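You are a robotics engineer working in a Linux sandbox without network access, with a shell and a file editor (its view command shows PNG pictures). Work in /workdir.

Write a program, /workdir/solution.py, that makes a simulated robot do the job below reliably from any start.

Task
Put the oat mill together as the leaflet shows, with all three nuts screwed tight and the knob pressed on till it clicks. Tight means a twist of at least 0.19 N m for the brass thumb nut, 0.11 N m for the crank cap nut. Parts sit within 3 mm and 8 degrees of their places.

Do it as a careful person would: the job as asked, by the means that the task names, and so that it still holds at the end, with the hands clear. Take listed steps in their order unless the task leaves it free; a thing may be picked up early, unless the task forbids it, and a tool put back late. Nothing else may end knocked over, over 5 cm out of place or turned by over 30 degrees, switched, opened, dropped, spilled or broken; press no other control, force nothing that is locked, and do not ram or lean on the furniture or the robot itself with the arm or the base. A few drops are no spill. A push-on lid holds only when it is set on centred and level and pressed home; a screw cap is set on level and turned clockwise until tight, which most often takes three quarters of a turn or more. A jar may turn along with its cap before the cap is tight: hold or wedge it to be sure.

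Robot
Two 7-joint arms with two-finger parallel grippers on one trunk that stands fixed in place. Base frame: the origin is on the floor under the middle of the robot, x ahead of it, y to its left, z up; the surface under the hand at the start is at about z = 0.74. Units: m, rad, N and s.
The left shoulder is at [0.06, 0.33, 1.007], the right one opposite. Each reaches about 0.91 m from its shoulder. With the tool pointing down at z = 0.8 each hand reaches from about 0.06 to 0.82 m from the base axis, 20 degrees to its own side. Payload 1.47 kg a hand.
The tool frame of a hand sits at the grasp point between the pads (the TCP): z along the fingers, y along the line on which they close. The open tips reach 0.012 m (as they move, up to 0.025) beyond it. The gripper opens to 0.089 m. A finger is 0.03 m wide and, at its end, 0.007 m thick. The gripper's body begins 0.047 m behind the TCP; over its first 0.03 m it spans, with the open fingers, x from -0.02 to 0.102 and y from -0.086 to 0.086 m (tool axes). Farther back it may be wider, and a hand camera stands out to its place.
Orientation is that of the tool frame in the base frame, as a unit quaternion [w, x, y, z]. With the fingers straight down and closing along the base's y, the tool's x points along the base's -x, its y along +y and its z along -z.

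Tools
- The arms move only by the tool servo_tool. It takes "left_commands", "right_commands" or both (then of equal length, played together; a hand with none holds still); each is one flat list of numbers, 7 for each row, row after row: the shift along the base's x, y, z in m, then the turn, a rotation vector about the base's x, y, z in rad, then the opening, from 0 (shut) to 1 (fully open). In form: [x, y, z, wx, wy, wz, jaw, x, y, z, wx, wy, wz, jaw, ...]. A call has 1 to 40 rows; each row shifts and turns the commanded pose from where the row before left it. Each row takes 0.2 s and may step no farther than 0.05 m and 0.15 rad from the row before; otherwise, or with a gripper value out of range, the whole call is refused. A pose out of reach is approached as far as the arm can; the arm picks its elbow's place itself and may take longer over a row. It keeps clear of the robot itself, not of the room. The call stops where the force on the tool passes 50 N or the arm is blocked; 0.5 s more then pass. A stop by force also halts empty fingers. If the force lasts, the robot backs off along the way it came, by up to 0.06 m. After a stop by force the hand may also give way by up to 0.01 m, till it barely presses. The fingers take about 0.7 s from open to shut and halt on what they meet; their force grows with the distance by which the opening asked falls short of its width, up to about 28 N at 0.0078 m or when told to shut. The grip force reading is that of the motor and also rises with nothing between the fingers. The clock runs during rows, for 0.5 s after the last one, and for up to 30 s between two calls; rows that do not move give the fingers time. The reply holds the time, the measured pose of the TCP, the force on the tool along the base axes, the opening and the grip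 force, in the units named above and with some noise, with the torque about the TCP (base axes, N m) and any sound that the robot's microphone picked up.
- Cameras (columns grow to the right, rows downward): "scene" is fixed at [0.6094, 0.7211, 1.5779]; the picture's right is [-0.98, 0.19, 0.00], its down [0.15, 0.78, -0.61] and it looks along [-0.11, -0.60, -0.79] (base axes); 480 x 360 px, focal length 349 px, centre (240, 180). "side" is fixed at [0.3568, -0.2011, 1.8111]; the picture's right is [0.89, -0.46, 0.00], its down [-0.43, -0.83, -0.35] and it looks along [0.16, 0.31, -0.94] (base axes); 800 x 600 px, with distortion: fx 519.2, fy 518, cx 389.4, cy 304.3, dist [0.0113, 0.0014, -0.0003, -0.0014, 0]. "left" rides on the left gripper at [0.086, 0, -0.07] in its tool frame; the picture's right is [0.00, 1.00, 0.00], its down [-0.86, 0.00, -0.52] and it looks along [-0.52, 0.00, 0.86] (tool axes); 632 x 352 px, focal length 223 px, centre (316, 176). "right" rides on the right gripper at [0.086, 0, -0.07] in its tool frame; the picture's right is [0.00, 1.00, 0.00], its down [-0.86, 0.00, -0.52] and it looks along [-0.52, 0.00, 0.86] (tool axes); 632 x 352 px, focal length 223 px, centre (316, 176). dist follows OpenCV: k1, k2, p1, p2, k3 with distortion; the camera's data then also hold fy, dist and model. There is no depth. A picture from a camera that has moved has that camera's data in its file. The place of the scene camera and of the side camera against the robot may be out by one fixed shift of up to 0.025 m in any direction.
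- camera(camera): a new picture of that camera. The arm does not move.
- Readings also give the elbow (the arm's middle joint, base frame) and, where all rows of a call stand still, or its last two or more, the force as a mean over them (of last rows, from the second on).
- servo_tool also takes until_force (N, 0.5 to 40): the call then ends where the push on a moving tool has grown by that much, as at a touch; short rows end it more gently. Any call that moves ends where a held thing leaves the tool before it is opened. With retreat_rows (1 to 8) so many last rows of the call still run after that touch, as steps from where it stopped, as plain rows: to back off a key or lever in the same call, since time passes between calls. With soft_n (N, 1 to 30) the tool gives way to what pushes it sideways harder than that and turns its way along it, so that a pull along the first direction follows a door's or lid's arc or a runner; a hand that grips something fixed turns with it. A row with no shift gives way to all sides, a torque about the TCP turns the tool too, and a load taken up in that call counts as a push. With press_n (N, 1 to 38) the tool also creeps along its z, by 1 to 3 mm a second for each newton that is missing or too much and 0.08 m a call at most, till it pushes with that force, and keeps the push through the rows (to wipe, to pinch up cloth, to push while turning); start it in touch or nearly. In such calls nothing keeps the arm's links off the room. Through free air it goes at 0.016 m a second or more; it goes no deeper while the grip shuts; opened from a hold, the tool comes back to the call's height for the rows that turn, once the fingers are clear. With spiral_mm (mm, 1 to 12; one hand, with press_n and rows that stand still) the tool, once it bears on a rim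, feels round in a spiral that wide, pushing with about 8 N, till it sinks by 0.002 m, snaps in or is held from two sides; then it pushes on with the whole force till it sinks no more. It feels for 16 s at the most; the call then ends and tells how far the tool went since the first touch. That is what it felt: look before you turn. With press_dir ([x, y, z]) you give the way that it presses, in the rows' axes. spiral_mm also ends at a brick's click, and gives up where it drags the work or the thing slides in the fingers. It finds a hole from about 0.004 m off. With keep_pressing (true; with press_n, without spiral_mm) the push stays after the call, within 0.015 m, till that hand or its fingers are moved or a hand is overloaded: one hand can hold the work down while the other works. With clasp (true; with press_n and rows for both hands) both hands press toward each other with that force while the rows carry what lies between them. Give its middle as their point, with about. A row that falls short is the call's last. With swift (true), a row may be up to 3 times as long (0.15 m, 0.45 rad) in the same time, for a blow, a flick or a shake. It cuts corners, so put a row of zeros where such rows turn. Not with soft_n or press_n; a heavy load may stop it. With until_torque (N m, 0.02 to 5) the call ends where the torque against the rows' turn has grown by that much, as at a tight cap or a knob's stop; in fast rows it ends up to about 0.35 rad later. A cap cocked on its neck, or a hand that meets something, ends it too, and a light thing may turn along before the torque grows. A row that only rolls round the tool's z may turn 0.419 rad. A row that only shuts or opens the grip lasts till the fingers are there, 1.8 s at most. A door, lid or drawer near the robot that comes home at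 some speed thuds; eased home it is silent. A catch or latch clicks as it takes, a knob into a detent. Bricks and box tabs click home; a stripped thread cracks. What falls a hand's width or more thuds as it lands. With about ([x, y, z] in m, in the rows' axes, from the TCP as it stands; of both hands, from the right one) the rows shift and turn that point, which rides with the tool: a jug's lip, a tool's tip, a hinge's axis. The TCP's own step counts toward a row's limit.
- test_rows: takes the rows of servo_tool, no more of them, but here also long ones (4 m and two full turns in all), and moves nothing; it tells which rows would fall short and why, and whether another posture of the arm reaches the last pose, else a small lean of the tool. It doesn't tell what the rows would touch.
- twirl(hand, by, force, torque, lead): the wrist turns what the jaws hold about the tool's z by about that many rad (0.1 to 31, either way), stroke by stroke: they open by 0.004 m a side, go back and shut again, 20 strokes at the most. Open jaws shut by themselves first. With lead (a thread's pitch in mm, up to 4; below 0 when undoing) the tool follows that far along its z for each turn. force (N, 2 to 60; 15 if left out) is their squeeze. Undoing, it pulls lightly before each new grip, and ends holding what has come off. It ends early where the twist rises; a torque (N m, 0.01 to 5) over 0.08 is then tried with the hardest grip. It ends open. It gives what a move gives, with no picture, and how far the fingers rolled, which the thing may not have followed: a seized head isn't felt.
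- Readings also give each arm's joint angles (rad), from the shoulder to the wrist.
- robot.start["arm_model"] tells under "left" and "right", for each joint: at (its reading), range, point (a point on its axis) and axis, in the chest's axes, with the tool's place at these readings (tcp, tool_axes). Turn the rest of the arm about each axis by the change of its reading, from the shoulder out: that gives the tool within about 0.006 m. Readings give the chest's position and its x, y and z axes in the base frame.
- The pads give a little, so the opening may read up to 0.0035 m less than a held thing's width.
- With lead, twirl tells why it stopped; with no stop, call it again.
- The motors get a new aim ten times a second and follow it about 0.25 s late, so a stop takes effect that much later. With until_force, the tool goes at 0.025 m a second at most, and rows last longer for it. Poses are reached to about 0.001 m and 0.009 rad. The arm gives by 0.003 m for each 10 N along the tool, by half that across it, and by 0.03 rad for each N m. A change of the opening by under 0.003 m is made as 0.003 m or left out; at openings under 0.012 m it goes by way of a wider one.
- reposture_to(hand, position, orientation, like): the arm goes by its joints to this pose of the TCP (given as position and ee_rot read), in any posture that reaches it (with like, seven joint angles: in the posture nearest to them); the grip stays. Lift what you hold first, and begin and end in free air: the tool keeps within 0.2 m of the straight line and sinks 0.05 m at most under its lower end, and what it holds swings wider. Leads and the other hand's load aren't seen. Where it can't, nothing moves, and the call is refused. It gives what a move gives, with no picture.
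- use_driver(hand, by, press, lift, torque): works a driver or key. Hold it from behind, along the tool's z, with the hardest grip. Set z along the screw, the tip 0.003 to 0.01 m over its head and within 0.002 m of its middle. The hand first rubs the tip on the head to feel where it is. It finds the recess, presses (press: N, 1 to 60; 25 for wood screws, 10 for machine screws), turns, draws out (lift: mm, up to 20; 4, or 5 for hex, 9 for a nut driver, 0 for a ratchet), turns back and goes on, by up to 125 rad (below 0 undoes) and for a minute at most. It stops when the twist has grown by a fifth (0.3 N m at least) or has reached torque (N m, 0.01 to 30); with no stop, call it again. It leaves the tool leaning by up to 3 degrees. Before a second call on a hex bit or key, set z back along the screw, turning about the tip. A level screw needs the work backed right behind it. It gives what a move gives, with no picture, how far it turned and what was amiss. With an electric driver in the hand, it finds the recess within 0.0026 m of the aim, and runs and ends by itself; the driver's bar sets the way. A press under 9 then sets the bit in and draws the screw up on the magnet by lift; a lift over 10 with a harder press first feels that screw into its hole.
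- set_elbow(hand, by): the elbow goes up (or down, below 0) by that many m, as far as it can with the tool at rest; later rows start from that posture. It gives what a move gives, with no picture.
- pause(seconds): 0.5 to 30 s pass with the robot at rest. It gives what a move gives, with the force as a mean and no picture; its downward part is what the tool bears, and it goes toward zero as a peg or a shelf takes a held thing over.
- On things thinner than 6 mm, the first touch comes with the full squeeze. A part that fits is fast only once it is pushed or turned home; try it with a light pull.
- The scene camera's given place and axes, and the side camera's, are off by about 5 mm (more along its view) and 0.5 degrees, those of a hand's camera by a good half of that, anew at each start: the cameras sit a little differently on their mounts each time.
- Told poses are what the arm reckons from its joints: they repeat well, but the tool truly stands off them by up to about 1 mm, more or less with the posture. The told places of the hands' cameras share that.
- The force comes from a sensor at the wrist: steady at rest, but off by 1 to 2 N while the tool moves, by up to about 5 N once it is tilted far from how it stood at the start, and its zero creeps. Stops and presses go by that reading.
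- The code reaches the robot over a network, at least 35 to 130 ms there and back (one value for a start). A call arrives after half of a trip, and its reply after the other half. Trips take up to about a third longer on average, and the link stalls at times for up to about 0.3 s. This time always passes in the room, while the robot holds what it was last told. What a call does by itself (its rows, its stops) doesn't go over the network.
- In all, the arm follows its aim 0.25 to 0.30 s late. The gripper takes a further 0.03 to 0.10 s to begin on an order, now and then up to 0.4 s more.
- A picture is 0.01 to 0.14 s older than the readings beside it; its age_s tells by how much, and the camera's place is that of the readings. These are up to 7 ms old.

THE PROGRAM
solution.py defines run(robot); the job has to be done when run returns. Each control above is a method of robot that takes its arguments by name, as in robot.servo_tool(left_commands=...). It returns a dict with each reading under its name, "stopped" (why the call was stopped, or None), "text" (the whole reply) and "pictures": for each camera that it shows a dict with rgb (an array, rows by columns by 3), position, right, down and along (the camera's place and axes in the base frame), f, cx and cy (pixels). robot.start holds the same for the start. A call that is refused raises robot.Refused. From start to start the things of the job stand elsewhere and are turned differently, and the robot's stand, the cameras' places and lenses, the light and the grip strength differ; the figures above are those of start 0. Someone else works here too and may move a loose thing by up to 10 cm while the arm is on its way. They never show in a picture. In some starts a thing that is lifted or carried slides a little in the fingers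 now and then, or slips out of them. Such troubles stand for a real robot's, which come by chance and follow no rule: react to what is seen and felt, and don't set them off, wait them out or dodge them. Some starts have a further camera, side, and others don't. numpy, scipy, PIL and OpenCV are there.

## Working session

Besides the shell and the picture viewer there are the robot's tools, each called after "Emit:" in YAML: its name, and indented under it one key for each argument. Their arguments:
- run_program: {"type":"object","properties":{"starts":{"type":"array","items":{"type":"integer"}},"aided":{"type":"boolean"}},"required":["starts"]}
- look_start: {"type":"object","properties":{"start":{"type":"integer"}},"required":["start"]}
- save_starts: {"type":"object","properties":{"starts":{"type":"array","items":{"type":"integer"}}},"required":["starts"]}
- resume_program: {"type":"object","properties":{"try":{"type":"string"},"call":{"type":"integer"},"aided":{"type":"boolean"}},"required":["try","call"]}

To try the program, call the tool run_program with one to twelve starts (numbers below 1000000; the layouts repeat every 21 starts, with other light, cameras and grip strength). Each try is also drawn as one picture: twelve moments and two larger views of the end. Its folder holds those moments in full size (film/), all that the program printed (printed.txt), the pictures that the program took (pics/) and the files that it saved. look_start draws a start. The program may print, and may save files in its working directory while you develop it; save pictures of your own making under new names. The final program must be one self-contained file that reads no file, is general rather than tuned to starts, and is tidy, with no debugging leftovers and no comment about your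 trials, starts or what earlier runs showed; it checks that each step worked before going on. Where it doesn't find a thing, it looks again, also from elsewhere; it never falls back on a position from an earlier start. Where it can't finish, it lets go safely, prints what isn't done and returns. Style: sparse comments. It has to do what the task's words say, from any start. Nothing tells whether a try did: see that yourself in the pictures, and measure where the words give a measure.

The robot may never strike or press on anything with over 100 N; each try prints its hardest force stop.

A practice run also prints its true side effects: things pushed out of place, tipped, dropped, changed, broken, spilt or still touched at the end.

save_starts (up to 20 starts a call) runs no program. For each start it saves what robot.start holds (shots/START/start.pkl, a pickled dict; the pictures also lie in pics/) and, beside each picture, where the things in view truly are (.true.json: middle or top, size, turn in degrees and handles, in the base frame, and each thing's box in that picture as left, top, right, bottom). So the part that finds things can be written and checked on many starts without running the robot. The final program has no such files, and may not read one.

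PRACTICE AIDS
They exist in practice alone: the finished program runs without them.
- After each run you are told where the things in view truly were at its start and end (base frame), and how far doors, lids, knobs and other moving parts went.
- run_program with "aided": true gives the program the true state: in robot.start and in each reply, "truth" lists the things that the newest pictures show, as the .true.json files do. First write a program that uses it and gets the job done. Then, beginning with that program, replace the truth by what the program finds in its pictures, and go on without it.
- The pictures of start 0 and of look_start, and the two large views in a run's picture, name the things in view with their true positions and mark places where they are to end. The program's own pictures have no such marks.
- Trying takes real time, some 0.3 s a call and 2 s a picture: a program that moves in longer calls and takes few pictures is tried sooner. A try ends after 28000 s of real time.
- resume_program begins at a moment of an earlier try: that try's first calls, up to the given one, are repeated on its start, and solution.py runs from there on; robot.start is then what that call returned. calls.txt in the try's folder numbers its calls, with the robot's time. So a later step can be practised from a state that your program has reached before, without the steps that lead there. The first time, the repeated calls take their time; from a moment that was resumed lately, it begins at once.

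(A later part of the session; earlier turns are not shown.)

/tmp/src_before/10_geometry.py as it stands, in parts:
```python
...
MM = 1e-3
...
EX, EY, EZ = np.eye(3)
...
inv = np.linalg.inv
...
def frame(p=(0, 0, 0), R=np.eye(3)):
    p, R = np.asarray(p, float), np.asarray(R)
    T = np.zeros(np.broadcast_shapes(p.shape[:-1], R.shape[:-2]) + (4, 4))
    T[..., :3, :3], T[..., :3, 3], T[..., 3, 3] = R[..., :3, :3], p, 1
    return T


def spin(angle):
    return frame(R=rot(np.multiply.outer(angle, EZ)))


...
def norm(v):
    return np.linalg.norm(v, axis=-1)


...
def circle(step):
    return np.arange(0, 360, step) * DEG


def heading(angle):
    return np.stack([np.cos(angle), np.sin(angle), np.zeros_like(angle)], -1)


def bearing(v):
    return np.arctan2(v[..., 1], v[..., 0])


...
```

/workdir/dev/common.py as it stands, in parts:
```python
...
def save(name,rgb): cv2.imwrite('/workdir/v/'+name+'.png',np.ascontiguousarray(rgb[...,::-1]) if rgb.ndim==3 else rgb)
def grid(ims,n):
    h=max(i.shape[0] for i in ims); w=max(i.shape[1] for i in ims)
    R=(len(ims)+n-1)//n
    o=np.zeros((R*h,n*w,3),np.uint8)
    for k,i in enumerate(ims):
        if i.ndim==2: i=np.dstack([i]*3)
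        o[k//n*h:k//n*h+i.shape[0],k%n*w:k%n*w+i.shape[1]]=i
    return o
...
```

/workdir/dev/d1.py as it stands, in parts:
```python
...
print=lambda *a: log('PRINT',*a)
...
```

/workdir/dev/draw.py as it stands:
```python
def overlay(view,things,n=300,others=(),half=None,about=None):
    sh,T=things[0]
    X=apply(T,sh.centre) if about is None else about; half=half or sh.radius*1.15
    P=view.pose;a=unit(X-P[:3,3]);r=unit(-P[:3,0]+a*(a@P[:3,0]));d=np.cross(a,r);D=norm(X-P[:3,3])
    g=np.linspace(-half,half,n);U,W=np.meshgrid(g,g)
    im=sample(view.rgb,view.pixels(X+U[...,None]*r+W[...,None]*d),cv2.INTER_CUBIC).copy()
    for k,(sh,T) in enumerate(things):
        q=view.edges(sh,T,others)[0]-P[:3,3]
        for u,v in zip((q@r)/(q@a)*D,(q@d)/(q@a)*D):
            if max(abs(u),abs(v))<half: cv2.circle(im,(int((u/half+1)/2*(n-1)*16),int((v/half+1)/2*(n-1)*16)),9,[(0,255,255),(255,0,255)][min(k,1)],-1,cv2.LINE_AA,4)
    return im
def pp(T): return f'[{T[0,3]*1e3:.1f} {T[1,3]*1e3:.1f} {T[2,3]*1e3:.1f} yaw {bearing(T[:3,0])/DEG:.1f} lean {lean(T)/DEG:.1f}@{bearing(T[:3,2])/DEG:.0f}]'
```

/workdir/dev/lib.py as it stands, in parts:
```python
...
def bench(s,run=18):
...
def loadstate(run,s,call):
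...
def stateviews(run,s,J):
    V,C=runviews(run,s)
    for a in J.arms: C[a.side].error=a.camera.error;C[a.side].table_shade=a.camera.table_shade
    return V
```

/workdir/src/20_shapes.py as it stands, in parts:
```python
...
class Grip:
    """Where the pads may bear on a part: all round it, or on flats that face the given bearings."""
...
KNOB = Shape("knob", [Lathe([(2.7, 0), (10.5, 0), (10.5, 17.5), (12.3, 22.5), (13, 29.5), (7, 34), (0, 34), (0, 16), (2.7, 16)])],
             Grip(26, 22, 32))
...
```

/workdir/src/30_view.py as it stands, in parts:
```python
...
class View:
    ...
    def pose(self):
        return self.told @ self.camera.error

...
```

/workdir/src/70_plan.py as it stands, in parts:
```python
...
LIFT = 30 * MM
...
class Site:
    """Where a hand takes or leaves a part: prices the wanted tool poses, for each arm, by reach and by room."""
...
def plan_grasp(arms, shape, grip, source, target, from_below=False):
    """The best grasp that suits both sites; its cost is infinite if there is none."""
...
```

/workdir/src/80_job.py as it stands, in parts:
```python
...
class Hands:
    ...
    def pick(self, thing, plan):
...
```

```bash
cd /workdir; dev/lg 29 49 228 252 150; dev/pr 29 49 245 356 | head -48 | cut -c1-110
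```

```text
 #228 398s l servo 6 [ 0. 0. 103.1] -> [620.8 23.1 958.2] F [ 0.7 -0.1 0. ] w72.1
 #229 401s l repos -> [519.9 -65.8 933. ] F [ 0. 0.2 -0.2] w72.1
 #230 403s l servo 6 [ 0. 0. -100.] -> [519.6 -65.7 832.6] F [ 0.5 -0.1 -0.3] w72.1
 fit32 pick burr deck v[72] [521.4 -50.3 749.0 yaw 84.2 lean 0.1@-87] moved [0.3 1.4 0.1] [ 0.1 0. -0.2] ag 0.56
 #232 404s l servo 1 [ 0.3 1.3 -19.9] -> [520.1 -64.5 814.4] F [ 0.2 0. -0.2] w72.1
 #233 406s l servo 11 [ -0. 0. -40.] uf6} -> [519.4 -64.3 773.5] F [0.2 0. 0. ] w72.1
 fit33 pick burr deck v[72, 73] [521.4 -50.5 749.2 yaw 84.3 lean 0.2@-87] moved [ 0. -0.3 0.2] [0.1 0. 0.1] ag 0.52
 #235 408s l servo 3 [0. 0. 0.] -> [519.4 -64.3 773.8] F [ 0.3 0.1 -0.1] w56.0
 fit34 fit_load burr deck v[74] [-13.0 -0.1 24.5 yaw -180.0 lean 179.7@1] moved [ 0.9 -0.1 -0.1] [ 0. -0.1 0. ] ag 0.53
 #237 410s l servo 7 [ 0. 0. 30.] -> [520.2 -64.2 803.5] F [ 0.3 0.1 -1.1] w56.0
 fit35 fit_load trace v[75] [-13.1 -0.1 24.5 yaw 180.0 lean 179.7@2] moved [-0.1 -0. 0. ] [ 0. -0. -0.] ag 0.68
 #239 413s l servo 9 [ 0. 0. 175.] -> [519.9 -64.3 979. ] F [ 0.4 0.3 -1. ] w56.0
 #240 414s l servo 2 [0. 0. 8.] -> [519.8 -63.8 986.2] F [ 0.3 0.1 -1.3] w56.0
 #241 418s l repos -> [582. 105.1 986.7] F [ 0.2 0. -1.3] w56.0
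 #242 419s l servo 3 [ 0. 0. -25.] -> [582.2 104.6 961.6] F [ 0.2 0. -1. ] w56.0
 #244 421s l servo 5 [100. -0.4 0. ] -> [682.6 104.2 960.5] F [ 0.1 0.2 -1. ] w56.0
 fit36 fit_load trace v[77] [-13.1 -0.1 24.5 yaw 179.9 lean 179.7@2] moved [ 0.1 0. -0. ] [-0. -0. -0.1] ag 0.67
 fit37 fit base v[76, 77] [632.7 90.8 748.6 yaw -89.8 lean 0.0@140] moved [ 0.5 -0.1 0.1] [-0. -0. 0.3] ag 0.67
 #246 422s l servo 4 [-49.6 0. -8. ] -> [632.6 104.4 953.2] F [ 0.1 -0.1 -0.9] w56.0
 sunk burr deck 180.2 for 180 off [0. 0.]
 fit38 fit_load trace v[78] [-13.1 -0.1 24.5 yaw 180.0 lean 179.7@-0] moved [-0. 0. 0.] [-0. -0. 0.1] ag 0.65
 fit39 locate thread at 0 v[76, 77, 78] [632.3 90.8 748.7 yaw -89.7 lean 0.0@-165] moved [-0.4 0.1 0.2] [ 0. -0. 0.] ag 0.00
 #248 424s l servo 2 [-0.3 -0.2 0.2] -> [632.5 104. 953.3] F [ 0.1 -0.1 -1. ] w56.0
 #249 428s l servo 20 [ 0. 0. -27.2] uf4.8} -> [632.9 103.4 930.3] F [ 0.8 -1.1 -0.1] w56.0 row 19 (left hand): touch"}
 fit40 fit_load trace v[79] [-13.1 -0.1 24.5 yaw -180.0 lean 179.6@-1] moved [-0. -0. -0.] [-0. -0.1 0. ] ag 0.64
 PROBING z156.8 [ 0.6 -0.5 0. ] push [ 0.7 -1. ] next [0. 0. 0.]
 #251 429s l servo 2 [-0.4 0.3 2.1] uf10} -> [632.4 103.4 932. ] F [ 0.3 -0.4 -1.2] w56.0
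 #252 430s l servo 6 [ 0. 0. -6.] uf4.8} -> [632.6 103.5 930.2] F [0.2 0. 0.1] w56.0 row 5 (left hand): touch"}
 PROBING z156.7 [ 0.3 -0.4 0. ] push [0.1 0.1] next [-0.3 0.3 0. ]

sunk burr deck 180.2 for 180 off [0. 0.]
 0.6,-0.5,0.:156.8 0.3,-0.4,0.:156.7 0.3,-0.7,0.:156.8 0.4,-0.7,0.:156.1 0.3,-0.8,0.:155.9 1.,-0.8,0.:156.7 0.
sunk burr deck 153.6 for 153 off [ 1.  -0.8]
 -0.1,-0.3,0.:149.2 -0.,-0.3,0.:149.5 0.,-0.4,0.:149.4 0.,-0.4,0.:149.3 0.,-0.4,0.:149.4 0.1,-0.5,0.:149.4 -0.
```

```bash
cd /workdir; dev/pr 29 49 245 356 | cut -c1-1300; dev/lg 29 49 262 280 120 | grep -v fit; sed -n '/^ROD_X/,$p' src/20_shapes.py | cut -c1-260
```

```text
sunk burr deck 180.2 for 180 off [0. 0.]
 0.6,-0.5,0.:156.8 0.3,-0.4,0.:156.7 0.3,-0.7,0.:156.8 0.4,-0.7,0.:156.1 0.3,-0.8,0.:155.9 1.,-0.8,0.:156.7 0.7,-0.5,0.:156.6 0.6,-0.6,0.:156.5 0.6,-0.6,0.:156.5 0.6,-0.6,0.:156.5 0.5,-0.5,0.:156.4 0.9,-0.5,0.:156.6 0.9,-0.6,0.:156.4 0.9,-0.6,0.:156.6 0.8,-0.6,0.:156.4 0.8,-0.5,0.:156.5 0.9,-0.6,0.:156.3 0.8,-0.7,0.:156.4 
sunk burr deck 153.6 for 153 off [ 1.  -0.8]
 -0.1,-0.3,0.:149.2 -0.,-0.3,0.:149.5 0.,-0.4,0.:149.4 0.,-0.4,0.:149.3 0.,-0.4,0.:149.4 0.1,-0.5,0.:149.4 -0.1,-0.5,0.:149.4 0.,-0.6,0.:149.1 -0.1,-0.6,0.:149.1 0.2,-0.3,0.:149.2 0.1,-0.3,0.:149.2 0.1,-0.6,0.:149.2 0.2,-0.6,0.:149.3 0.1,-0.6,0.:149.2 0.1,-0.6,0.:149.2 0.1,-0.6,0.:149.0 0.1,-0.3,0.:149.2 0.1,-0.3,0.:149.3 0.2,-0.4,0.:149.0 0.1,-0.4,0.:149.1 -0.1,-0.7,0.:149.0 -0.1,-0.7,0.:149.1 0.2,-0.6,0.:148.8 0.2,-0.6,0.:148.7 0.2,-0.6,0.:148.8 0.2,-0.5,0.:148.9 0.3,-0.4,0.:148.9 0.3,-0.5,0.:148.9
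 #262 443s l servo 6 [ 0. 0. -5.9] uf4.8} -> [632.9 103.2 930.2] F [ 0.2 0.3 -0.2] w56.0 row 5 (left hand): touch"}
 PROBING z156.6 [ 0.7 -0.5 0. ] push [0.1 0.4] next [-0.3 0.3 0. ]
 #263 444s l servo 2 [-0.1 0. 2. ] uf10} -> [632.7 103.2 932.1] F [ 0.2 0. -0.9] w56.0
 #264 446s l servo 6 [ 0. 0. -6.] uf4.8} -> [632.8 103.1 930.1] F [0.1 0.2 0.2] w56.0 row 5 (left hand): touch"}
 PROBING z156.5 [ 0.6 -0.6 0. ] push [0. 0.3] next [-0.3 0.3 0. ]
 #265 447s l servo 2 [-0. 0.1 2. ] uf10} -> [632.6 103.3 932.3] F [ 0.3 -0.1 -1.3] w56.0
 #266 448s l servo 6 [ 0. 0. -6.2] uf4.8} -> [632.8 103.1 930.1] F [-0.1 0. 0.1] w56.0 row 5 (left hand): touch"}
 PROBING z156.5 [ 0.6 -0.6 0. ] push [-0.2 0.1] next [-0.3 0.3 0. ]
 #267 449s l servo 2 [-0. 0.1 2. ] uf10} -> [632.6 103.2 932.2] F [ 0.2 -0.2 -1.2] w56.0
 #268 451s l servo 6 [ 0. 0. -6.1] uf4.8} -> [632.8 103.1 930.1] F [ 0.4 -0.3 -0.2] w56.0 row 5 (left hand): touch"}
 PROBING z156.5 [ 0.6 -0.6 0. ] push [ 0.3 -0.2] next [-0.3 0.3 0. ]
 #269 452s l servo 2 [-0. 0. 2.] uf10} -> [632.5 103.1 931.8] F [ 0.1 -0.2 -1.3] w56.0
 #270 453s l servo 6 [ 0. 0. -5.7] uf4.8} -> [632.7 103.2 930. ] F [ 0.2 -0.1 0.1] w56.0 row 5 (left hand): touch"}
 PROBING z156.4 [ 0.5 -0.5 0. ] push [0.1 0. ] next [-0.3 0.3 0. ]
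 #271 454s l servo 2 [ 0.1 -0. 2. ] uf10} -> [632.9 103.2 932.5] F [ 0.5 -0.1 -1.1] w56.0
 #272 456s l servo 6 [ 0. 0. -6.4] uf4.8} -> [633.1 103.2 930.2] F [ 0.3 -0.4 -0.3] w56.0 row 5 (left hand): touch"}
 PROBING z156.6 [ 0.9 -0.5 0. ] push [ 0.2 -0.3] next [-0.3 0.3 0. ]
 #273 457s l servo 2 [-0.2 -0. 2. ] uf10} -> [632.9 103.3 932.3] F [ 0.2 -0.2 -1.1] w56.0
 #274 458s l servo 6 [ 0. 0. -6.2] uf4.8} -> [633.1 103.1 930. ] F [-0.3 -0.1 -0.1] w56.0 row 5 (left hand): touch"}
 PROBING z156.4 [ 0.9 -0.6 0. ] push [-0.4 0. ] next [-0.3 0.3 0. ]
 #275 459s l servo 2 [-0.2 0.1 2. ] uf10} -> [632.8 103.3 932.4] F [ 0.3 -0.2 -1.3] w56.0
 #276 461s l servo 6 [ 0. 0. -6.3] uf4.8} -> [633.1 103.1 930.2] F [ 0.1 -0.1 -0.1] w56.0 row 5 (left hand): touch"}
 PROBING z156.6 [ 0.9 -0.6 0. ] push [0. 0.] next [-0.3 0.3 0. ]
 #277 462s l servo 2 [-0.1 0. 2. ] uf10} -> [632.9 103.2 932.3] F [ 0.3 0. -1.2] w56.0
 #278 463s l servo 6 [ 0. 0. -6.2] uf4.8} -> [633. 103.1 930. ] F [0.1 0.3 0. ] w56.0 row 5 (left hand): touch"}
 PROBING z156.4 [ 0.8 -0.6 0. ] push [0. 0.4] next [-0.3 0.3 0. ]
 #279 464s l servo 2 [-0. 0. 2.] uf10} -> [632.7 103.3 931.8] F [ 0.2 -0.1 -1. ] w56.0
 #280 466s l servo 6 [ 0. 0. -5.7] uf4.8} -> [633. 103.2 930.1] F [0.1 0. 0.1] w56.0 row 5 (left hand): touch"}
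 PROBING z156.5 [ 0.8 -0.5 0. ] push [0. 0.1] next [-0.3 0.3 0. ]
ROD_X, PIN_X = 66, 75
SIDES = (90, 270)
ROD_HOLES = [tube(0, 3.6, 0, 12, x=x, cut=True) for x in (-ROD_X, ROD_X)]
RODS = [Lathe([(0, 19), (3, 19), (2.8, 168), (0, 168)], x=x) for x in (-ROD_X, ROD_X)]

BOARD = Shape("board", [block(-360, 360, 160, -9, 0)], period=180, step=6)
PEG = Shape("peg", [tube(0, 2.5, 0, 16)])
HOLDER = Shape("axle holder", [tube(3.3, 14, 0, 12)])
REST = Shape("crank rest", [block(-7, 7, 20, 0, 20)], period=180, step=2)
FIXTURES = [(HOLDER, 165, 95), (REST, 242, -95)] + [(PEG, -150 - 55 * k, 95) for k in range(4)]
CARD = Shape("leaflet", [Prism([(0, 0), (154, 0), (154, 267)], -214, 214)], period=360, step=12, opaque=False)

BASE = Shape("base", [rounded(-95, 95, 50, 12, 0, 19), tube(28.5, 32, 19, 22), *RODS], period=180, step=3)
THREADS = {x: Shape(f"thread at {x}", [tube(0, 2.8, 155, 168, x=rod) for rod in (-ROD_X, ROD_X) if x in (rod, 0)], period=180, step=0.6)
           for x in (-ROD_X, 0, ROD_X)}
CUP = Shape("flour cup", [Lathe([(0, 0), (27, 0), (27, 37), (24.5, 37), (24.5, 2), (0, 2)])],
            Grip(54, 8, 37), step=2)
SIEVE = Shape("flour sieve", [Lathe([(0, 0), (23, 0), (23, 6), (27, 6), (27, 18), (24.4, 18), (20.4, 7), (20.4, 1), (0, 1)])],
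              Grip(54, 6, 18), step=2)
POST = Shape("spacer post", [tube(3.6, 9, 0, 56)], Grip(18, 10, 56))
DECK = Shape("burr deck", [tube(23, 27, 12, 20), block(-28, 28, 4.2, 12, 20, cut=True), block(-82, 82, 28, 0, 12),
                           tube(0, 17.5, 0, 12, cut=True), block(-1.5, 1.5, 18, 8, 12), tube(0, 7, 0, 12),
                           tube(0, 3.3, 0, 12, cut=True), *ROD_HOLES],
             Grip(56, 0, 12, SIDES, (0, -14, 14, -28, 28)), 180, 2)
AXLE = Shape("axle", [tube(0, 3, 0, 12), tube(0, 7, 12, 15), hexagon(8, 15, 101.5), tube(0, 2.6, 101.5, 113)],
             Grip(8, 60, 101, range(0, 360, 60)), 60, 1.5)
CONE = Shape("cone burr", [Lathe([(0, 0), (14, 0), (14, 3), (9.3, 16), (8.8, 17), (8.8, 28), (0, 28)]),
                           hexagon(8.6, 0, 28, cut=True)], Grip(17.6, 17, 28), 60, 1)
RING = Shape("ring burr", [block(-27, 27, 3, 0, 6), tube(0, 21.8, 0, 21.8),
                           Lathe([(0, 0), (15.8, 0), (14.7, 21.8), (0, 21.8)], cut=True)], Grip(44, 6, 21), 180)
HOPPER = Shape("hopper", [tube(22.6, 26.4, 0, 15.6), Lathe([(22.6, 16.2), (26.4, 16.2), (28.5, 42), (25.8, 42)])],
               Grip(57, 28, 42), step=2, opaque=False)
BRIDGE = Shape("bridge", [block(-82, 82, 12, 0, 12), tube(0, 8.5, 0, 12), tube(0, 5.2, 0, 12, cut=True), *ROD_HOLES],
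               Grip(24, 0, 12, SIDES, (0, -14, 14, -28, 28, -42, 42)), 180, 2)
NUT = Shape("thumb nut", [Lathe([(3, 0), (6, 0), (6, 5.5), (12.7, 6.2), (12.9, 11), (12.6, 16), (3, 16)])],
            Grip(26, 6, 15.5))
CRANK = Shape("crank", [tube(0, 9, 0, 24), rounded(3, 81, 6, 5.9, 20, 24), tube(0, 2.5, 24, 40, x=PIN_X),
                        hexagon(8.6, 0, 24, cut=True)], Grip(18, 0, 24, SIDES), 360)
CAP = Shape("cap nut", [Lathe([(3, 0), (12, 0), (12, 12.6), (8.5, 16), (4.5, 17.5), (0, 18), (0, 12), (3, 12)])],
            Grip(24, 0, 12))
KNOB = Shape("knob", [Lathe([(2.7, 0), (10.5, 0), (10.5, 17.5), (12.3, 22.5), (13, 29.5), (7, 34), (0, 34), (0, 16), (2.7, 16)])],
             Grip(26, 22, 32))
PIN_GRIP = Grip(5, 25, 40, at=frame(PIN_X * MM * EX))
REVERSIBLE = (POST, BRIDGE)


def reversed_pose(shape, T):
    return turned(T, np.pi * T[:3, 0], apply(T, shape.centre))
```

```bash
cd /workdir; dev/lg 29 49 251 261 125 | grep -v fit; grep -m1 "#254 " runs/029_start49/log.txt; dev/lg 29 49 283 298 125 | grep -v fit
```

```text
 #251 429s l servo 2 [-0.4 0.3 2.1] uf10} -> [632.4 103.4 932. ] F [ 0.3 -0.4 -1.2] w56.0
 #252 430s l servo 6 [ 0. 0. -6.] uf4.8} -> [632.6 103.5 930.2] F [0.2 0. 0.1] w56.0 row 5 (left hand): touch"}
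 PROBING z156.7 [ 0.3 -0.4 0. ] push [0.1 0.1] next [-0.3 0.3 0. ]
 #253 432s l servo 2 [-0.3 0.4 2.1] uf10} -> [632.2 103.2 932.4] F [ 0. -0.3 -1.3] w56.0
 #254 433s l servo 6 [ 0. 0. -6.4] uf4.8} -> [632.6 103.2 930.3] F [ 0.4 -0.3 -0.3] w56.0 row 5 (left hand): touch"}
 PROBING z156.8 [ 0.3 -0.7 0. ] push [ 0.3 -0.2] next [-0.3 0.3 0. ]
 #255 434s l servo 2 [-0.2 0.5 2.1] uf10} -> [632.5 103.2 932.4] F [ 0.1 0.1 -1.4] w56.0
 #256 436s l servo 6 [ 0. 0. -6.4] uf4.8} -> [632.7 103.2 929.6] F [ 0.1 -0.1 -1. ] w56.0 row 5 (left hand): touch"}
 PROBING z156.1 [ 0.4 -0.7 0. ] push [0. 0.] next [-0.3 0.3 0. ]
 #257 437s l servo 2 [-0.2 0.3 2.1] uf10} -> [632.7 103.3 932.3] F [ 0. 0.1 -1.1] w56.0
 #258 438s l servo 6 [ 0. 0. -6.3] uf4.8} -> [632.6 103. 929.5] F [ 0.3 -0.2 -1. ] w56.0 row 5 (left hand): touch"}
 PROBING z155.9 [ 0.3 -0.8 0. ] push [ 0.2 -0.1] next [-0.3 0.3 0. ]
 #259 439s l servo 2 [-0.1 0.4 2. ] uf10} -> [632.9 103.3 931.6] F [ 0. 0. -1.4] w56.0
 #260 441s l servo 6 [ 0. 0. -5.5] uf4.8} -> [633.2 102.9 930.3] F [ 0.3 0.3 -0.3] w56.0 row 5 (left hand): touch"}
 PROBING z156.7 [ 1. -0.8 0. ] push [0.2 0.4] next [-0.3 0.3 0. ]
 #261 442s l servo 2 [-0.5 0.3 2. ] uf10} -> [632.7 103.3 932. ] F [ 0.1 0. -1. ] w56.0
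  #254 433s l servo 6 [ 0.   0.  -6.4] {'until_force': 4.8} -> [632.6 103.2 930.3] F [ 0.4 -0.3 -0.3] w56.0 {'stopped': "stopped in row 5 (left hand): touch; the commanded pose now lies on the row's line, as far along as the tool got"} 
 #283 470s l servo 2 [-0.1 0. 2. ] uf10} -> [632.7 103.1 932.1] F [ 0.4 -0.1 -1. ] w56.0
 #284 471s l servo 6 [ 0. 0. -6.] uf4.8} -> [633.1 103. 930. ] F [ 0.1 -0.3 -0.8] w56.0 row 5 (left hand): touch"}
 PROBING z156.4 [ 0.8 -0.7 0. ] push [ 0. -0.2] next [-0.3 0.3 0. ]
 #285 472s l servo 2 [-0.1 0.1 2. ] uf10} -> [633.1 102.8 932.1] F [ 0.4 0. -1.3] w56.0
 #286 474s l servo 6 [ 0. 0. -6.] uf4.8} -> [633.3 103. 926.7] F [-0.6 0.7 1.9] w56.0
 sunk burr deck 153.6 for 153 off [ 1. -0.8]
 #287 475s l servo 16 [ 0. 0. -69.6] uf6.5} -> [633.2 102.5 922.8] F [0.1 0.5 0.4] w56.0 row 3 (left hand): touch"}
 PROBING z149.2 [-0.1 -0.3 0. ] push [0. 0.6] next [ 0. 0.5 -0. ]
 #289 476s l servo 2 [ 1.1 -0.2 2. ] uf10} -> [633.2 102.5 922.8] F [-2.5 -0.6 -3.2] w56.0
 #290 477s l servo 1 [-0.4 -0.1 0. ] -> [633.3 102.5 924.8] F [-1. -2. -1.7] w56.0
 #291 478s l servo 16 [ 0. 0. -67.7] uf10} -> [633.3 102.5 923.1] F [-1. -0.7 -0.6] w56.0 row 3 (left hand): touch"}
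 PROBING z149.5 [-0. -0.3 0. ] push [-1.1 -0.6] next [-0.8 0.3 -0. ]
 #292 479s l servo 2 [ 0. -0.4 2. ] uf10} -> [633.3 102.5 923.1] F [ 0.4 -0.9 -4.8] w56.0
 #293 480s l servo 16 [ 0. 0. -66.] uf6.5} -> [633.3 102.4 923. ] F [-0.5 -0.1 -0.9] w56.0 row 3 (left hand): touch"}
 PROBING z149.4 [ 0. -0.4 0. ] push [-0.6 0. ] next [-0.8 0.3 -0. ]
 #294 481s l servo 2 [ 0. -0.2 2. ] uf10} -> [633.4 102.4 923. ] F [-2.2 0.8 -4. ] w56.0
 #295 482s l servo 1 [-0.3 0.1 0. ] -> [633.3 102.4 923.1] F [ 0. -0.4 -5.2] w56.0
 #296 483s l servo 16 [ 0. 0. -66.] uf10} -> [633.3 102.4 922.9] F [-0.5 0.3 -0.6] w56.0 row 3 (left hand): touch"}
 PROBING z149.3 [ 0. -0.4 0. ] push [-0.6 0.4] next [-0.8 0.3 -0. ]
 #297 484s l servo 2 [ 0.1 -0.2 2. ] uf10} -> [633.3 102.4 923. ] F [ 0.7 -0.3 -5.1] w56.0
 #298 485s l servo 16 [ 0. 0. -65.9] uf6.5} -> [633.3 102.4 923. ] F [-0.2 0.7 -1.5] w56.0 row 3 (left hand): touch"}
 PROBING z149.4 [ 0. -0.4 0. ] push [-0.3 0.8] next [-0.8 0.3 -0. ]
```

```bash
cd /workdir; for a in "50 250 333" "45 348 451" "45 760 851" "48 610 690" "58 265 330" "55 515 560"; do echo "== $a"; dev/pr 29 $a | cut -c1-700; done; cat dev/d1.py | grep -n -A6 PROBING | cut -c1-260
```

```text
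== 50 250 333

sunk burr deck 179.2 for 180 off [0. 0.]
 0.2,-0.4,0.1:156.3 0.1,-0.2,0.1:156.3 
sunk burr deck 155.5 for 153 off [-0.2 -0.4]
 0.4,0.2,-0.1:149.0 0.4,0.2,-0.1:149.1 -0.8,0.,-0.1:149.0 0.3,0.,0.:149.1 0.1,0.,0.:149.0 0.1,0.,0.:149.0 0.1,0.1,0.:149.0 0.2,0.2,0.:149.4 -0.3,0.2,0.:148.5 -0.3,0.1,0.:148.6 -0.9,0.1,0.:148.3 0.2,-0.1,0.:149.0 -0.3,0.1,-0.1:148.8 -0.,-0.,-0.1:148.4 -0.3,0.2,0.4:148.9 -0.3,0.1,0.:148.3 -0.8,-0.1,0.:149.2 0.,-0.1,0.:149.2 0.1,0.,0.:149.7 0.2,0.1,0.:149.6 -0.6,0.,0.:148.6 -0.7,0.2,0.:149.2 -0.,0.2,-0.1:148.6 -0.2,0.3,-0.2:149.4 -0.8,0.2,0.:138.6 0.1,0.3,-0.:138.7 0.2,0.1,-0.:138.5 -0.1,0.3,-0.1:138.7
== 45 348 451

sunk cone burr 200.8 for 201 off [0. 0.]
sunk cone burr 181.4 for 181 off [ 0.6 -0.4]
sunk cone burr 181.4 for 190 off [0. 0.]
 0.8,-0.1,0.2:174.5 -0.6,-0.2,0.:167.8 0.5,-0.1,-0.:168.1 0.6,-0.,10.4:169.0 -0.3,0.6,-10.7:166.7 0.6,0.5,-21.:168.0 
sunk cone burr 163.1 for 163 off [-0.7 -0.3]
 0.8,0.7,0.:164.1 
sunk cone burr 99.3 for 99.0 off [ 0.1 -0.7]
 0.6,0.5,0.1:96.7 0.6,0.5,-0.4:96.3 0.6,0.2,-0.4:96.2 0.1,0.2,3.1:96.3 0.3,-0.2,-10.7:96.3 0.2,0.6,-3.9:96.6 -0.1,-0.3,-0.4:96.6 0.4,0.1,-10.7:96.7 0.8,0.2,13.6:96.7 0.9,-0.4,-0.1:96.2 0.8,0.1,13.4:96.1 0.4,0.4,13.4:96.4 0.5,-0.2,13.4:96.2 -0.2,0.1,10.2:96.7 -0.1,0.1,-10.8:96.7 -0.,0.1,-0.3:96.9 0.3,0.2,-24.8:96.2 -0.3,-0.1,20.6:96.9 0.7,-0.2,10.4:96.2 0.1,-0.5,10.3:96.3 -0.1,-0.2,-3.8:96.5 -0.7,0.6,3.1:97.1 -0.7,0.2,-21.3:97.1 -0.4,0.2,6.5:96.6 -0.8,-0.3,-10.8:97.0 1.4,-0.3,3.2:96.1 0.1,-0.2,-21.2:96.3 0.8,0.9,-17.7:96.2 -0.3,0.7,6.7:97.0 -0.2,-0.1,6.7:96.7 0.3,1.4,27.6:96.9 0.3,1.,-10.6:96.7 0.6,1.4,27.7:96.7 0.6,1.2,27.7:96.4 0.4,1.3,27.7:96.5 -0.3,-0.3,3.1:96.6 0.5,0.9,28.:96.6 0.4,1.4,-
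== 45 760 851
-0.1,-0.3,-0.1:169.0 -0.2,0.3,-0.1:169.0 1.2,0.3,-0.1:169.5 0.6,0.2,0.4:169.5 0.4,-0.5,-0.:157.2 -0.3,-0.3,0.:159.6 
sunk bridge 157.8 for 153 off [ 0.3 -0.8]
sunk bridge 157.6 for 152.0 off [-0.1 -0.1]
 -0.,-0.1,-0.:157.6 -1.3,0.4,0.2:157.4 -0.1,0.2,0.2:157.1 -0.7,0.3,0.:158.0 -0.6,-0.,0.5:160.2 0.6,-0.,-0.5:161.6 -1.,0.4,0.:160.9 -0.3,0.3,0.6:160.9 -1.4,0.2,0.2:157.8 -0.6,0.4,-0.3:157.4 -0.7,0.2,-0.7:157.9 -0.6,0.3,0.:154.3 -0.3,0.2,-0.:154.6 0.2,0.2,0.2:154.8 0.2,0.2,0.2:154.6 0.1,0.3,0.2:154.7 -0.1,0.3,0.2:154.7 0.5,0.3,-0.1:155.0 0.5,0.2,-0.:155.2 -0.5,0.5,-0.:154.8 -0.7,0.5,-0.:157.8 0.8,-0.1,-0.:157.7 -0.3,0.1,1.:157.3 0.3,0.1,-0.3:154.7 0.1,0.1,-0.3:154.7 0.,0.1,-0.3:154.7
== 48 610 690

sunk hopper 98.9 for 99.0 off [-0.3  0.3]
sunk hopper 98.9 for 104.0 off [0. 0.]
 0.2,-0.,-0.1:100.1 -0.6,-0.,-0.1:100.0 -0.1,0.9,-0.1:100.1 -0.4,-0.8,-0.1:100.1 0.7,-0.1,-0.1:100.0 1.1,0.7,-0.1:100.2 0.5,-0.8,-0.1:100.2 -0.6,0.8,-0.1:100.0 -1.3,-0.1,-0.1:100.0 0.4,1.2,-0.1:100.1 1.,0.1,-0.1:100.1 0.4,-1.6,-0.1:100.1 1.3,-0.9,-0.1:100.1 -1.1,0.3,-0.1:100.2 -0.7,-0.5,-0.1:100.4 -0.6,1.2,-0.:100.0 -0.8,-1.1,-0.2:100.2 1.5,-0.1,-0.:100.3 -0.6,1.1,-0.1:100.1 0.2,1.4,-0.1:100.2 -0.7,-1.1,-0.1:100.1 -1.,1.1,-0.:100.0 0.1,1.3,-0.2:100.0 1.1,1.2,-0.2:100.0 -0.9,-0.2,-0.2:100.0 -1.4,-0.4,-0.:100.1 -0.7,-2.3,-0.:100.0 -1.3,0.5,-0.:100.0 2.,0.9,-0.2:100.1 -1.,-1.,-0.:100.2 -1.4,-0.3,-0.2:100.1 -0.1,1.3,-0.3:100.3 -1.6,0.6,-0.2:100.1 1.,-1.3,-0.2:100.1 -0.9,-0.9,-0.2:100.3 -1.4,-1.2
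== 58 265 330

sunk burr deck 180.0 for 180 off [0. 0.]
 -0.5,-0.1,0.:156.7 -0.,-0.3,0.3:156.6 -0.2,0.9,0.3:156.4 0.,-0.1,0.3:156.4 -0.1,0.9,0.3:156.6 -0.1,1.,0.3:156.4 -0.1,0.4,0.3:156.6 0.1,0.4,0.3:156.5 0.2,0.5,0.3:156.4 0.1,0.3,0.3:156.5 0.,0.4,0.3:156.4 -0.2,0.3,0.3:156.4 0.2,0.4,0.3:156.4 0.,0.4,0.3:156.4 -0.1,0.2,0.3:156.4 0.1,0.3,0.3:156.2 0.2,0.3,0.3:156.1 0.,0.4,0.3:156.5 0.2,0.2,0.3:156.2 0.1,0.6,0.3:156.4 0.1,0.8,0.3:156.3 0.3,0.6,0.3:156.3 0.1,1.,0.3:156.0 0.,1.2,0.3:156.3 0.,1.2,0.3:156.2 -0.1,1.2,0.3:156.3 0.,1.2,0.3:156.0 
sunk burr deck 153.1 for 153 off [-0.4  1.2]
sunk burr deck 84.0 for 84.0 off [ 0.  -0.2]
sunk burr deck 76.2 for 70.0 off [0.4 0.3]

== 55 515 560

sunk bridge 181.4 for 181 off [-0.6  0.1]
sunk bridge 181.4 for 190 off [0. 0.]
sunk bridge 170.4 for 171 off [-0.   0.1]
sunk bridge 170.4 for 180 off [0. 0.]
 -0.2,0.5,0.2:156.2 
sunk bridge 155.3 for 153 off [-0.1 -0.1]
sunk bridge 152.2 for 152.0 off [ 0.3 -0.1]
 -0.,-0.1,0.:150.5 0.2,0.,0.:150.4 -0.1,-0.1,0.:150.9 -0.1,-0.1,0.:150.6 -0.,-0.,0.:150.5 0.1,-0.1,0.:150.5 0.1,-0.1,0.:150.5 0.1,-0.1,0.:150.5 -0.,-0.2,-0.1:150.5 -0.1,-0.2,-0.1:150.5 -0.3,-0.1,0.:149.6 -0.4,-0.2,0.2:149.6 
sunk bridge 143.8 for 138.0 off [-0.6 -0.5]

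32:spy(Groping,'after_catch',lambda r,g,T,push: log('  PROBING z%.1f'%(T[2,3]*1e3-749),_off(T,g),'push',push[:2].round(1),'next',_off(r,g)))
33-_run=run
34-def run(robot):
35-    try: _run(Spy(robot))
36-    except Exception: log(traceback.format_exc())
37-    log('END cpu',time.process_time()-T0,'calls',CALLS[0]);dump()
```

```bash
cd /workdir; cat src/70_plan.py; ls runs/029_start47 | tr '\n' ' '
```

```text
# Choosing grasps

PITCHES = np.r_[-35:40:5, 40:100:10] * DEG
ROOMY, TIGHT = 7 * MM, 1.5 * MM
SPREADS = ((16 * MM, 0), (7 * MM, 0.5))
RELEASE = 9 * MM
LIFT = 30 * MM
FAIR = 7.5
OVERTURNED = 115 * DEG

Plan = collections.namedtuple("Plan", "cost arm grip grasp spread")


def purchase(grip, grasp):
    """Length in millimetres over which the pads bear on the part."""
    tip = fingertip(grip.width)
    middle = apply(grasp, tip * EZ)[0]
    best = 0
    for x in middle + np.arange(-12, 13, 4) * MM if len(grip.offsets) > 1 else [0]:
        on_pad = apply(inv(grasp), x * EX + spread(grip.low, grip.high, 0.5)[:, None] * EZ * MM)
        inset = np.minimum(15 * MM - abs(on_pad[:, 0]), 19 * MM - abs(tip - 19 * MM - on_pad[:, 2]))
        best = max(best, 0.5 * (inset / (4 * MM)).clip(0, 1).sum())
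    return best


@functools.lru_cache(30)
def grasps(grip):
    """Costs, and tool poses in the grip's frame, the best first."""
    found = []
    tip = fingertip(grip.width)
    heights = np.arange(max(grip.low - 5, grip.high - 34), grip.high + 6, 1.5 if grip.high - grip.low < 25 else 2.5)
    for pitch, x, aside, z in itertools.product(PITCHES, grip.offsets, (0, -4, 4, -8, 8), heights):
        if aside and len(grip.offsets) > 1:
            continue
        grasp = frame(np.array([x + aside, 0, z]) * MM, DOWN @ rot(pitch * EY)) @ frame(-tip * EZ)
        hold = purchase(grip, grasp)
        if hold > 2.2:
            weakness = 6 / min(hold, 30) + 5 / (1 + min(purchase(grip, shifted(grasp, 6 * MM * EZ)), 24))
            found.append((weakness + abs(x) / 50 + abs(aside) / 25 + 0.3 * abs(pitch) + 0.2 * (pitch < 0), grasp))
    return tuple(map(np.array, zip(*sorted(found, key=by_rating))))


class Site:
    """Where a hand takes or leaves a part: prices the wanted tool poses, for each arm, by reach and by room."""

    def __init__(self, bench, pose, rise, without=None, keep_out=np.zeros((0, 3))):
        self.bench, self.pose, self.rise = bench, pose, rise
        points = np.r_[bench.obstacles(without), keep_out]
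        self.points, self.tree = points[norm(points - pose[:3, 3]) < 0.4], cKDTree(points)

    def strains(self, arms, Ts, boxes, wanted=True):
        costs = np.full((len(arms), *Ts.shape[:-2]), np.inf)
        above = Ts[..., 2, 3] + (Ts[..., 2, :3] @ box_corners(boxes).T).min(-1) > self.bench.table
        for arm, own, asked in zip(arms, costs, np.broadcast_to(wanted & above, costs.shape)):
            if asked.any():
                own[asked] = np.maximum(arm.strain(Ts[asked]), arm.strain(shifted(Ts[asked], self.rise * EZ)))
        for T in self.bench.failed_grasps:
            costs += 2 * np.exp(-(((Ts - T) * [1.2, 1.2, 1.2, 30]) ** 2).sum((-1, -2)))
        return costs

    def crowding(self, arms, Ts, boxes, wanted):
        gaps = np.zeros(Ts.shape[:-2])
        gaps[wanted.any(0)] = self.bench.gaps(Ts[wanted.any(0)], boxes, self.points, ROOMY)
        costs = np.where(wanted & (gaps > TIGHT), 4 * (1 - gaps / ROOMY) ** 3, np.inf)
        for arm, own, asked in zip(arms, costs, np.isfinite(costs)):
            if asked.any():
                own[asked] += np.where(arm.forearm_gaps(Ts[asked], self.tree) > TIGHT, 0, np.inf)
        return costs

    def choose(self, arms, Ts, boxes):
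        """The arm and the index of the tool pose that suit best."""
        costs = self.strains(arms, Ts, boxes)
        costs += self.crowding(arms, Ts, boxes, np.isfinite(costs))
        if not np.isfinite(costs).any():
            raise Trouble("the hand cannot get there")
        a, k = np.unravel_index(costs.argmin(), costs.shape)
        return arms[a], k


def plan_grasp(arms, shape, grip, source, target, from_below=False):
    """The best grasp that suits both sites; its cost is infinite if there is none."""
    width, yaws = grip.width, grip.yaws
    fits = abs(wrap(yaws[:, None] - yaws, (shape.period or DEG) if grip is shape.grip else 2 * np.pi)) < DEG
    sides = grip.frame @ spin(yaws) @ turned(np.eye(4), from_below * np.pi * EY, (grip.low + grip.high) / 2 * MM * EZ)
    weaknesses, poses = grasps(grip)
    boxes = swept_boxes(width, width + RELEASE)
    best = Plan(np.inf, None, grip, None, None)

    def at_best_turn(costs):
        return np.where(fits, costs[..., None, :], np.inf).min(-1)

    def promising(costs):
        return costs < best.cost - 0.1

    for batch in np.split(np.arange(len(poses)), np.arange(1, len(poses) ** 0.5, dtype=int) ** 2):
        spun = sides @ poses[batch, None]
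        here, there = source.pose @ spun, target.pose @ spun
        costs = weaknesses[batch, None] + source.strains(arms, here, boxes, promising(weaknesses[batch, None] + slant(here)))
        leaving = target.strains(arms, there, boxes, promising(at_best_turn(costs) + slant(there)))
        leaving += target.crowding(arms, there, boxes, promising(at_best_turn(costs) + leaving))
        costs += at_best_turn(leaving)
        kept = promising(costs).any(0)
        costs[:, kept] += np.where(box_gaps(spun[kept], hand_boxes(width + 3 * MM), shape.skin, MM) > 0, 0, np.inf)
        for opening, extra in SPREADS:
            total = costs + extra + source.crowding(arms, here, swept_boxes(width, width + opening), promising(costs + extra))
            if promising(total).any():
                a, g, k = np.unravel_index(total.argmin(), total.shape)
                best = Plan(total[a, g, k], arms[a], grip, spun[g, k], opening)
    return best


def rough_grips(thing):
    """Grips across the thing's middle as it lies; good enough to move it to a better place."""
    ways = heading(circle(5)[:36])
    points = thing.skin - thing.centre
    along, across = points @ ways.T, points @ np.cross(EZ, ways).T
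    low, high = (pick(np.where(abs(across) < 0.016, along, np.nan), axis=0) for pick in (np.nanmin, np.nanmax))
    axis = thing.pose[:3, 0 if thing.shape.long else 2]
    lengthwise = round(bearing(axis) / DEG / 5)
    for k, top in (lengthwise, 0.8 * points[:, 2].max() / MM), (lengthwise + 18, 3):
        width, middle = (high - low)[k % 36], (high + low)[k % 36] / 2
        if width < 0.075:
            at = frame(thing.centre + middle * ways[k % 36], spin(bearing(ways[k % 36])))
            yield Grip(width / MM, -6, top, (0, 180), at=inv(thing.pose) @ at)


def rests(shape, tilt=0, drop=0):
    """Ways to set the shape down: turned about the vertical, tilted by so many degrees and let go so many millimetres up."""
    yaws = circle(60) if tilt else np.arange(0, shape.period or 1, 60 * DEG) + np.pi / 2
    return spin(yaws) @ frame(drop * MM * EZ, rot((tilt or 15 * (shape is CRANK)) * DEG * EY))


def resting_site(bench, thing, spot, rest):
    T = frame(spot, rest) @ frame(-thing.shape.centre)
    return Site(bench, shifted(T, (spot + rest[:3, 3] - apply(T, thing.shape.skin).min(0)) * EZ), LIFT, thing)


def shifts(thing, pose):
    """Ways to make a thing easier to take: a grip, whether from the underside, and how to set it down."""
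    shape, as_it_lies = thing.shape, spin(circle(120 if 1 < lean(pose) < 2.5 else 360)[::-1]) @ frame(R=pose)
    if lean(pose) > OVERTURNED:
        yield shape.grip, True, rests(shape, 70) if shape.radius > 0.025 else rests(shape, 88, 10)
        yield shape.grip, True, as_it_lies
    else:
        yield PIN_GRIP if shape is CRANK and lean(pose) > 1 else shape.grip, False, rests(shape)
    for grip in rough_grips(thing):
        on_edge = shape in (DECK, BRIDGE) and 1 < lean(pose) < OVERTURNED
        yield grip, False, shifted(as_it_lies @ frame(R=rot(0.45 * swing(EZ, pose[2, :3]))), 6 * MM * EZ) if on_edge else as_it_lies


def plan_fetch(bench, arms, shape, target_without):
    """How to take a loose thing of this shape: the plan, the thing, its pose, and a site if it must be set down first."""
    sources = [(thing, Site(bench, T, LIFT, thing)) for thing in bench.loose if thing.shape is shape
               for T in (thing.pose, reversed_pose(shape, thing.pose))[:1 + (shape in REVERSIBLE and lean(thing.pose) > 1)]]
    best = min(((plan_grasp(arms, shape, shape.grip, source, target_without(thing)), thing, source.pose, None)
                for thing, source in sources), key=lambda option: option[0].cost)
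    for thing, source in sources:
        for grip, from_below, ways in shifts(thing, source.pose):
            if best[0].cost < FAIR or plan_grasp(arms, shape, grip, source, source, from_below).arm is None:
                continue
            for spot in bench.free_spots(shape.radius, 3):
                for site in (resting_site(bench, thing, spot, rest) for rest in ways if best[0].cost >= FAIR):
                    plan = plan_grasp(arms, shape, grip, source, site, from_below)
                    if plan.arm and not 30 * DEG < lean(site.pose) < lean(source.pose) - 20 * DEG:
                        onward = plan_grasp(arms, shape, shape.grip, site, target_without(thing)).cost
                        plan = plan._replace(cost=(FAIR + max(plan.cost, min(onward, 5 * FAIR))) / 2)
                    if plan.cost < best[0].cost - 0.5:
                        best = plan, thing, source.pose, site
                if best[0].cost < 1.5 * FAIR:
                    break
    return best


def upright_axes(pose):
    """Axes in the tool frame: across the held part, along the closing line, and along the part."""
    z = pose[:3, 2]
    x = unit(np.cross(EY, z))
    return np.c_[x, np.cross(z, x), z]


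def squared(grip, pose):
    """The part's pose in the tool frame once the pads have centred and straightened it."""
    pose = pose @ grip.frame
    pads = apply(inv(pose), 0.017 * EZ)
    pivot = apply(pose, [pads[0] * (len(grip.offsets) > 1), 0, np.clip(pads[2], grip.low * MM, grip.high * MM)])
    closing = bearing(pose[1, :3])
    if grip.flat:
        closing -= min(wrap(closing - np.pi / 2 - grip.yaws), key=abs)
    return shifted(turned(pose, swing(pose[:3, :3] @ heading(closing), EY), pivot), -pivot[1] * EY) @ inv(grip.frame)
calls.txt film film.png fits.pkl log.txt pics printed.txt solution.py state103.pkl state115.pkl state148.pkl state160.pkl state221.pkl state248.pkl state278.pkl state309.pkl state338.pkl state374.pkl state407.pkl state440.pkl state469.pkl state497.pkl state533.pkl state571.pkl state609.pkl state644.pkl state694.pkl state710.pkl state733.pkl state754.pkl state775.pkl state796.pkl state817.pkl state838.pkl views.pkl 
```

```bash
cd /workdir/dev; cat > e2.py <<'E'
from lib import *
J=loadstate(29,47,710);V=stateviews(29,47,J);k=J.bench.loose[0]
print(pp(k.pose),pp(J.bench.leaflet[0].pose),J.bench.leaflet[0].pose.round(3))
vs=sorted(V[190:215],key=lambda v:norm(v.eye-k.centre))
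print([(v.n,round(norm(v.eye-k.centre),2)) for v in vs])
save('a',grid([V[i].rgb for i in (195,197,198,200)],2))
E
python e2.py
```

```text
[818.9 -127.4 752.1 yaw 67.0 lean 85.5@65] [842.7 52.1 739.7 yaw -1.5 lean 90.0@-92] [[ 1.     0.    -0.026  0.843]
 [-0.026  0.    -1.     0.052]
 [ 0.     1.     0.     0.74 ]
 [ 0.     0.     0.     1.   ]]
[(203, np.float64(0.18)), (197, np.float64(0.18)), (209, np.float64(0.18)), (210, np.float64(0.21)), (204, np.float64(0.21)), (198, np.float64(0.21)), (208, np.float64(0.22)), (202, np.float64(0.22)), (196, np.float64(0.22)), (214, np.float64(0.23)), (212, np.float64(0.24)), (200, np.float64(0.24)), (206, np.float64(0.24)), (201, np.float64(0.24)), (195, np.float64(0.24)), (207, np.float64(0.24)), (213, np.float64(0.24)), (205, np.float64(0.25)), (199, np.float64(0.25)), (211, np.float64(0.25)), (192, np.float64(0.32)), (190, np.float64(0.34)), (191, np.float64(0.36)), (194, np.float64(0.39)), (193, np.float64(0.4))]
```

View /workdir/v/a.png

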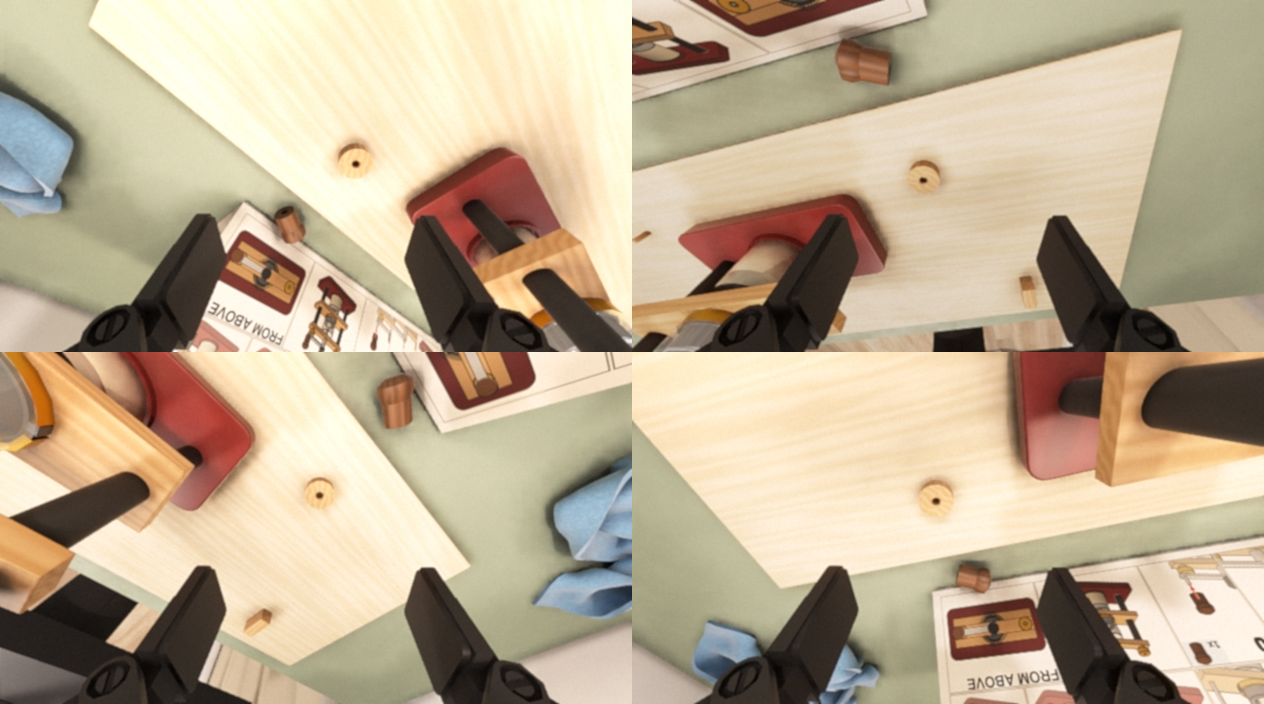

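```bash
cd /workdir/dev; cat ed.py; cat ../src/10_geometry.py | sed -n 1,200p | grep -E "^def |^class |^[A-Z]" | tr '\n' ';'; echo; sed -n '/^class Grip/,/^ROD_X/p' ../src/20_shapes.py; cat > e2.py <<'E'
from lib import *
J=loadstate(29,47,710);thing=J.bench.loose[0];b=J.bench
src=Site(b,thing.pose,LIFT,thing)
ways = heading(circle(5)[:36])
points = thing.skin - thing.centre
along, across = points @ ways.T, points @ np.cross(EZ, ways).T
low, high = (pick(np.where(abs(across) < 0.016, along, np.nan), axis=0) for pick in (np.nanmin, np.nanmax))
for k in range(0,36,2):
    width, middle = (high - low)[k % 36], (high + low)[k % 36] / 2
    at = frame(thing.centre + middle * ways[k % 36], spin(bearing(ways[k % 36])))
    g=Grip(width / MM, -6, 6, (0, 180), at=inv(thing.pose) @ at)
    t=time.time();p=plan_grasp(J.arms,KNOB,g,src,src)
    print(k*5,round(width*1e3,1),round(p.cost,1),p.arm and pp(thing.pose@p.grasp),round(time.time()-t,1))
E
python e2.py
```

```text
def sub(p,*prs):
    import glob
    p=glob.glob('/workdir/src/'+p+'*')[0] if p[0].isdigit() else p
    s=open(p).read()
    for a,b in zip(prs[::2],prs[1::2]):
        assert a in s,(p,a); s=s.replace(a,b)
    open(p,'w').write(s)
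def cut(p,a,b,new):
    import glob
    p=glob.glob('/workdir/src/'+p+'*')[0];s=open(p).read();i=s.index(a);j=s.index(b,i) if b else len(s);open(p,'w').write(s[:i]+new+s[j:])
MM = 1e-3;DEG = np.pi / 180;EX, EY, EZ = np.eye(3);DOWN = np.diag([-1.0, 1.0, -1.0]);class Trouble(Exception):;class Refusal(Trouble):;def rot(vector):;def rotvec(R):;def frame(p=(0, 0, 0), R=np.eye(3)):;def spin(angle):;def apply(T, points):;def apply_all(Ts, points):;def shifted(T, by):;def turned(T, vector, about):;def norm(v):;def unit(v):;def dot(a, b):;def wrap(angle, period=2 * np.pi):;def circle(step):;def heading(angle):;def bearing(v):;def swing(a, b):;def lean(T):;def is_near(A, B, distance):;def line(A, B, step):;
class Grip:
    """Where the pads may bear on a part: all round it, or on flats that face the given bearings."""

    def __init__(self, width, low, high, flats=(), offsets=(0,), at=np.eye(4)):
        self.width, self.low, self.high, self.flat, self.offsets = width * MM, low, high, bool(flats), offsets
        self.frame = at
        self.yaws = (np.array(flats or range(0, 360, 10)) - 90) * DEG


ROD_X, PIN_X = 66, 75
0 33.8 inf None 0.2
10 36.2 inf None 0.2
20 37.5 inf None 0.2
30 37.9 inf None 0.2
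40 38.2 inf None 0.2
50 37.4 inf None 0.2
60 35.7 inf None 0.3
70 35.9 11.0 [824.0 -111.5 777.9 yaw -20.0 lean 155.0@-20] 0.3
80 37.5 2.5 [820.0 -111.5 770.3 yaw -10.0 lean 155.0@-10] 0.2
90 38.2 2.3 [824.0 -112.9 771.8 yaw -0.0 lean 155.0@-0] 0.2
100 37.8 2.8 [820.3 -114.2 771.8 yaw 10.0 lean 155.0@10] 0.2
110 37.4 3.6 [816.8 -116.2 770.3 yaw 20.0 lean 155.0@20] 0.2
120 36.0 6.5 [815.8 -118.4 771.0 yaw 30.0 lean 150.0@30] 0.3
130 33.5 7.3 [817.8 -118.9 774.7 yaw 40.0 lean 130.0@40] 0.3
140 30.0 10.4 [816.1 -123.1 774.8 yaw 50.0 lean 130.0@50] 0.3
150 25.8 10.7 [818.2 -124.0 774.8 yaw 60.0 lean 145.0@60] 0.2
160 26.2 inf None 0.2
170 30.5 inf None 0.2
```

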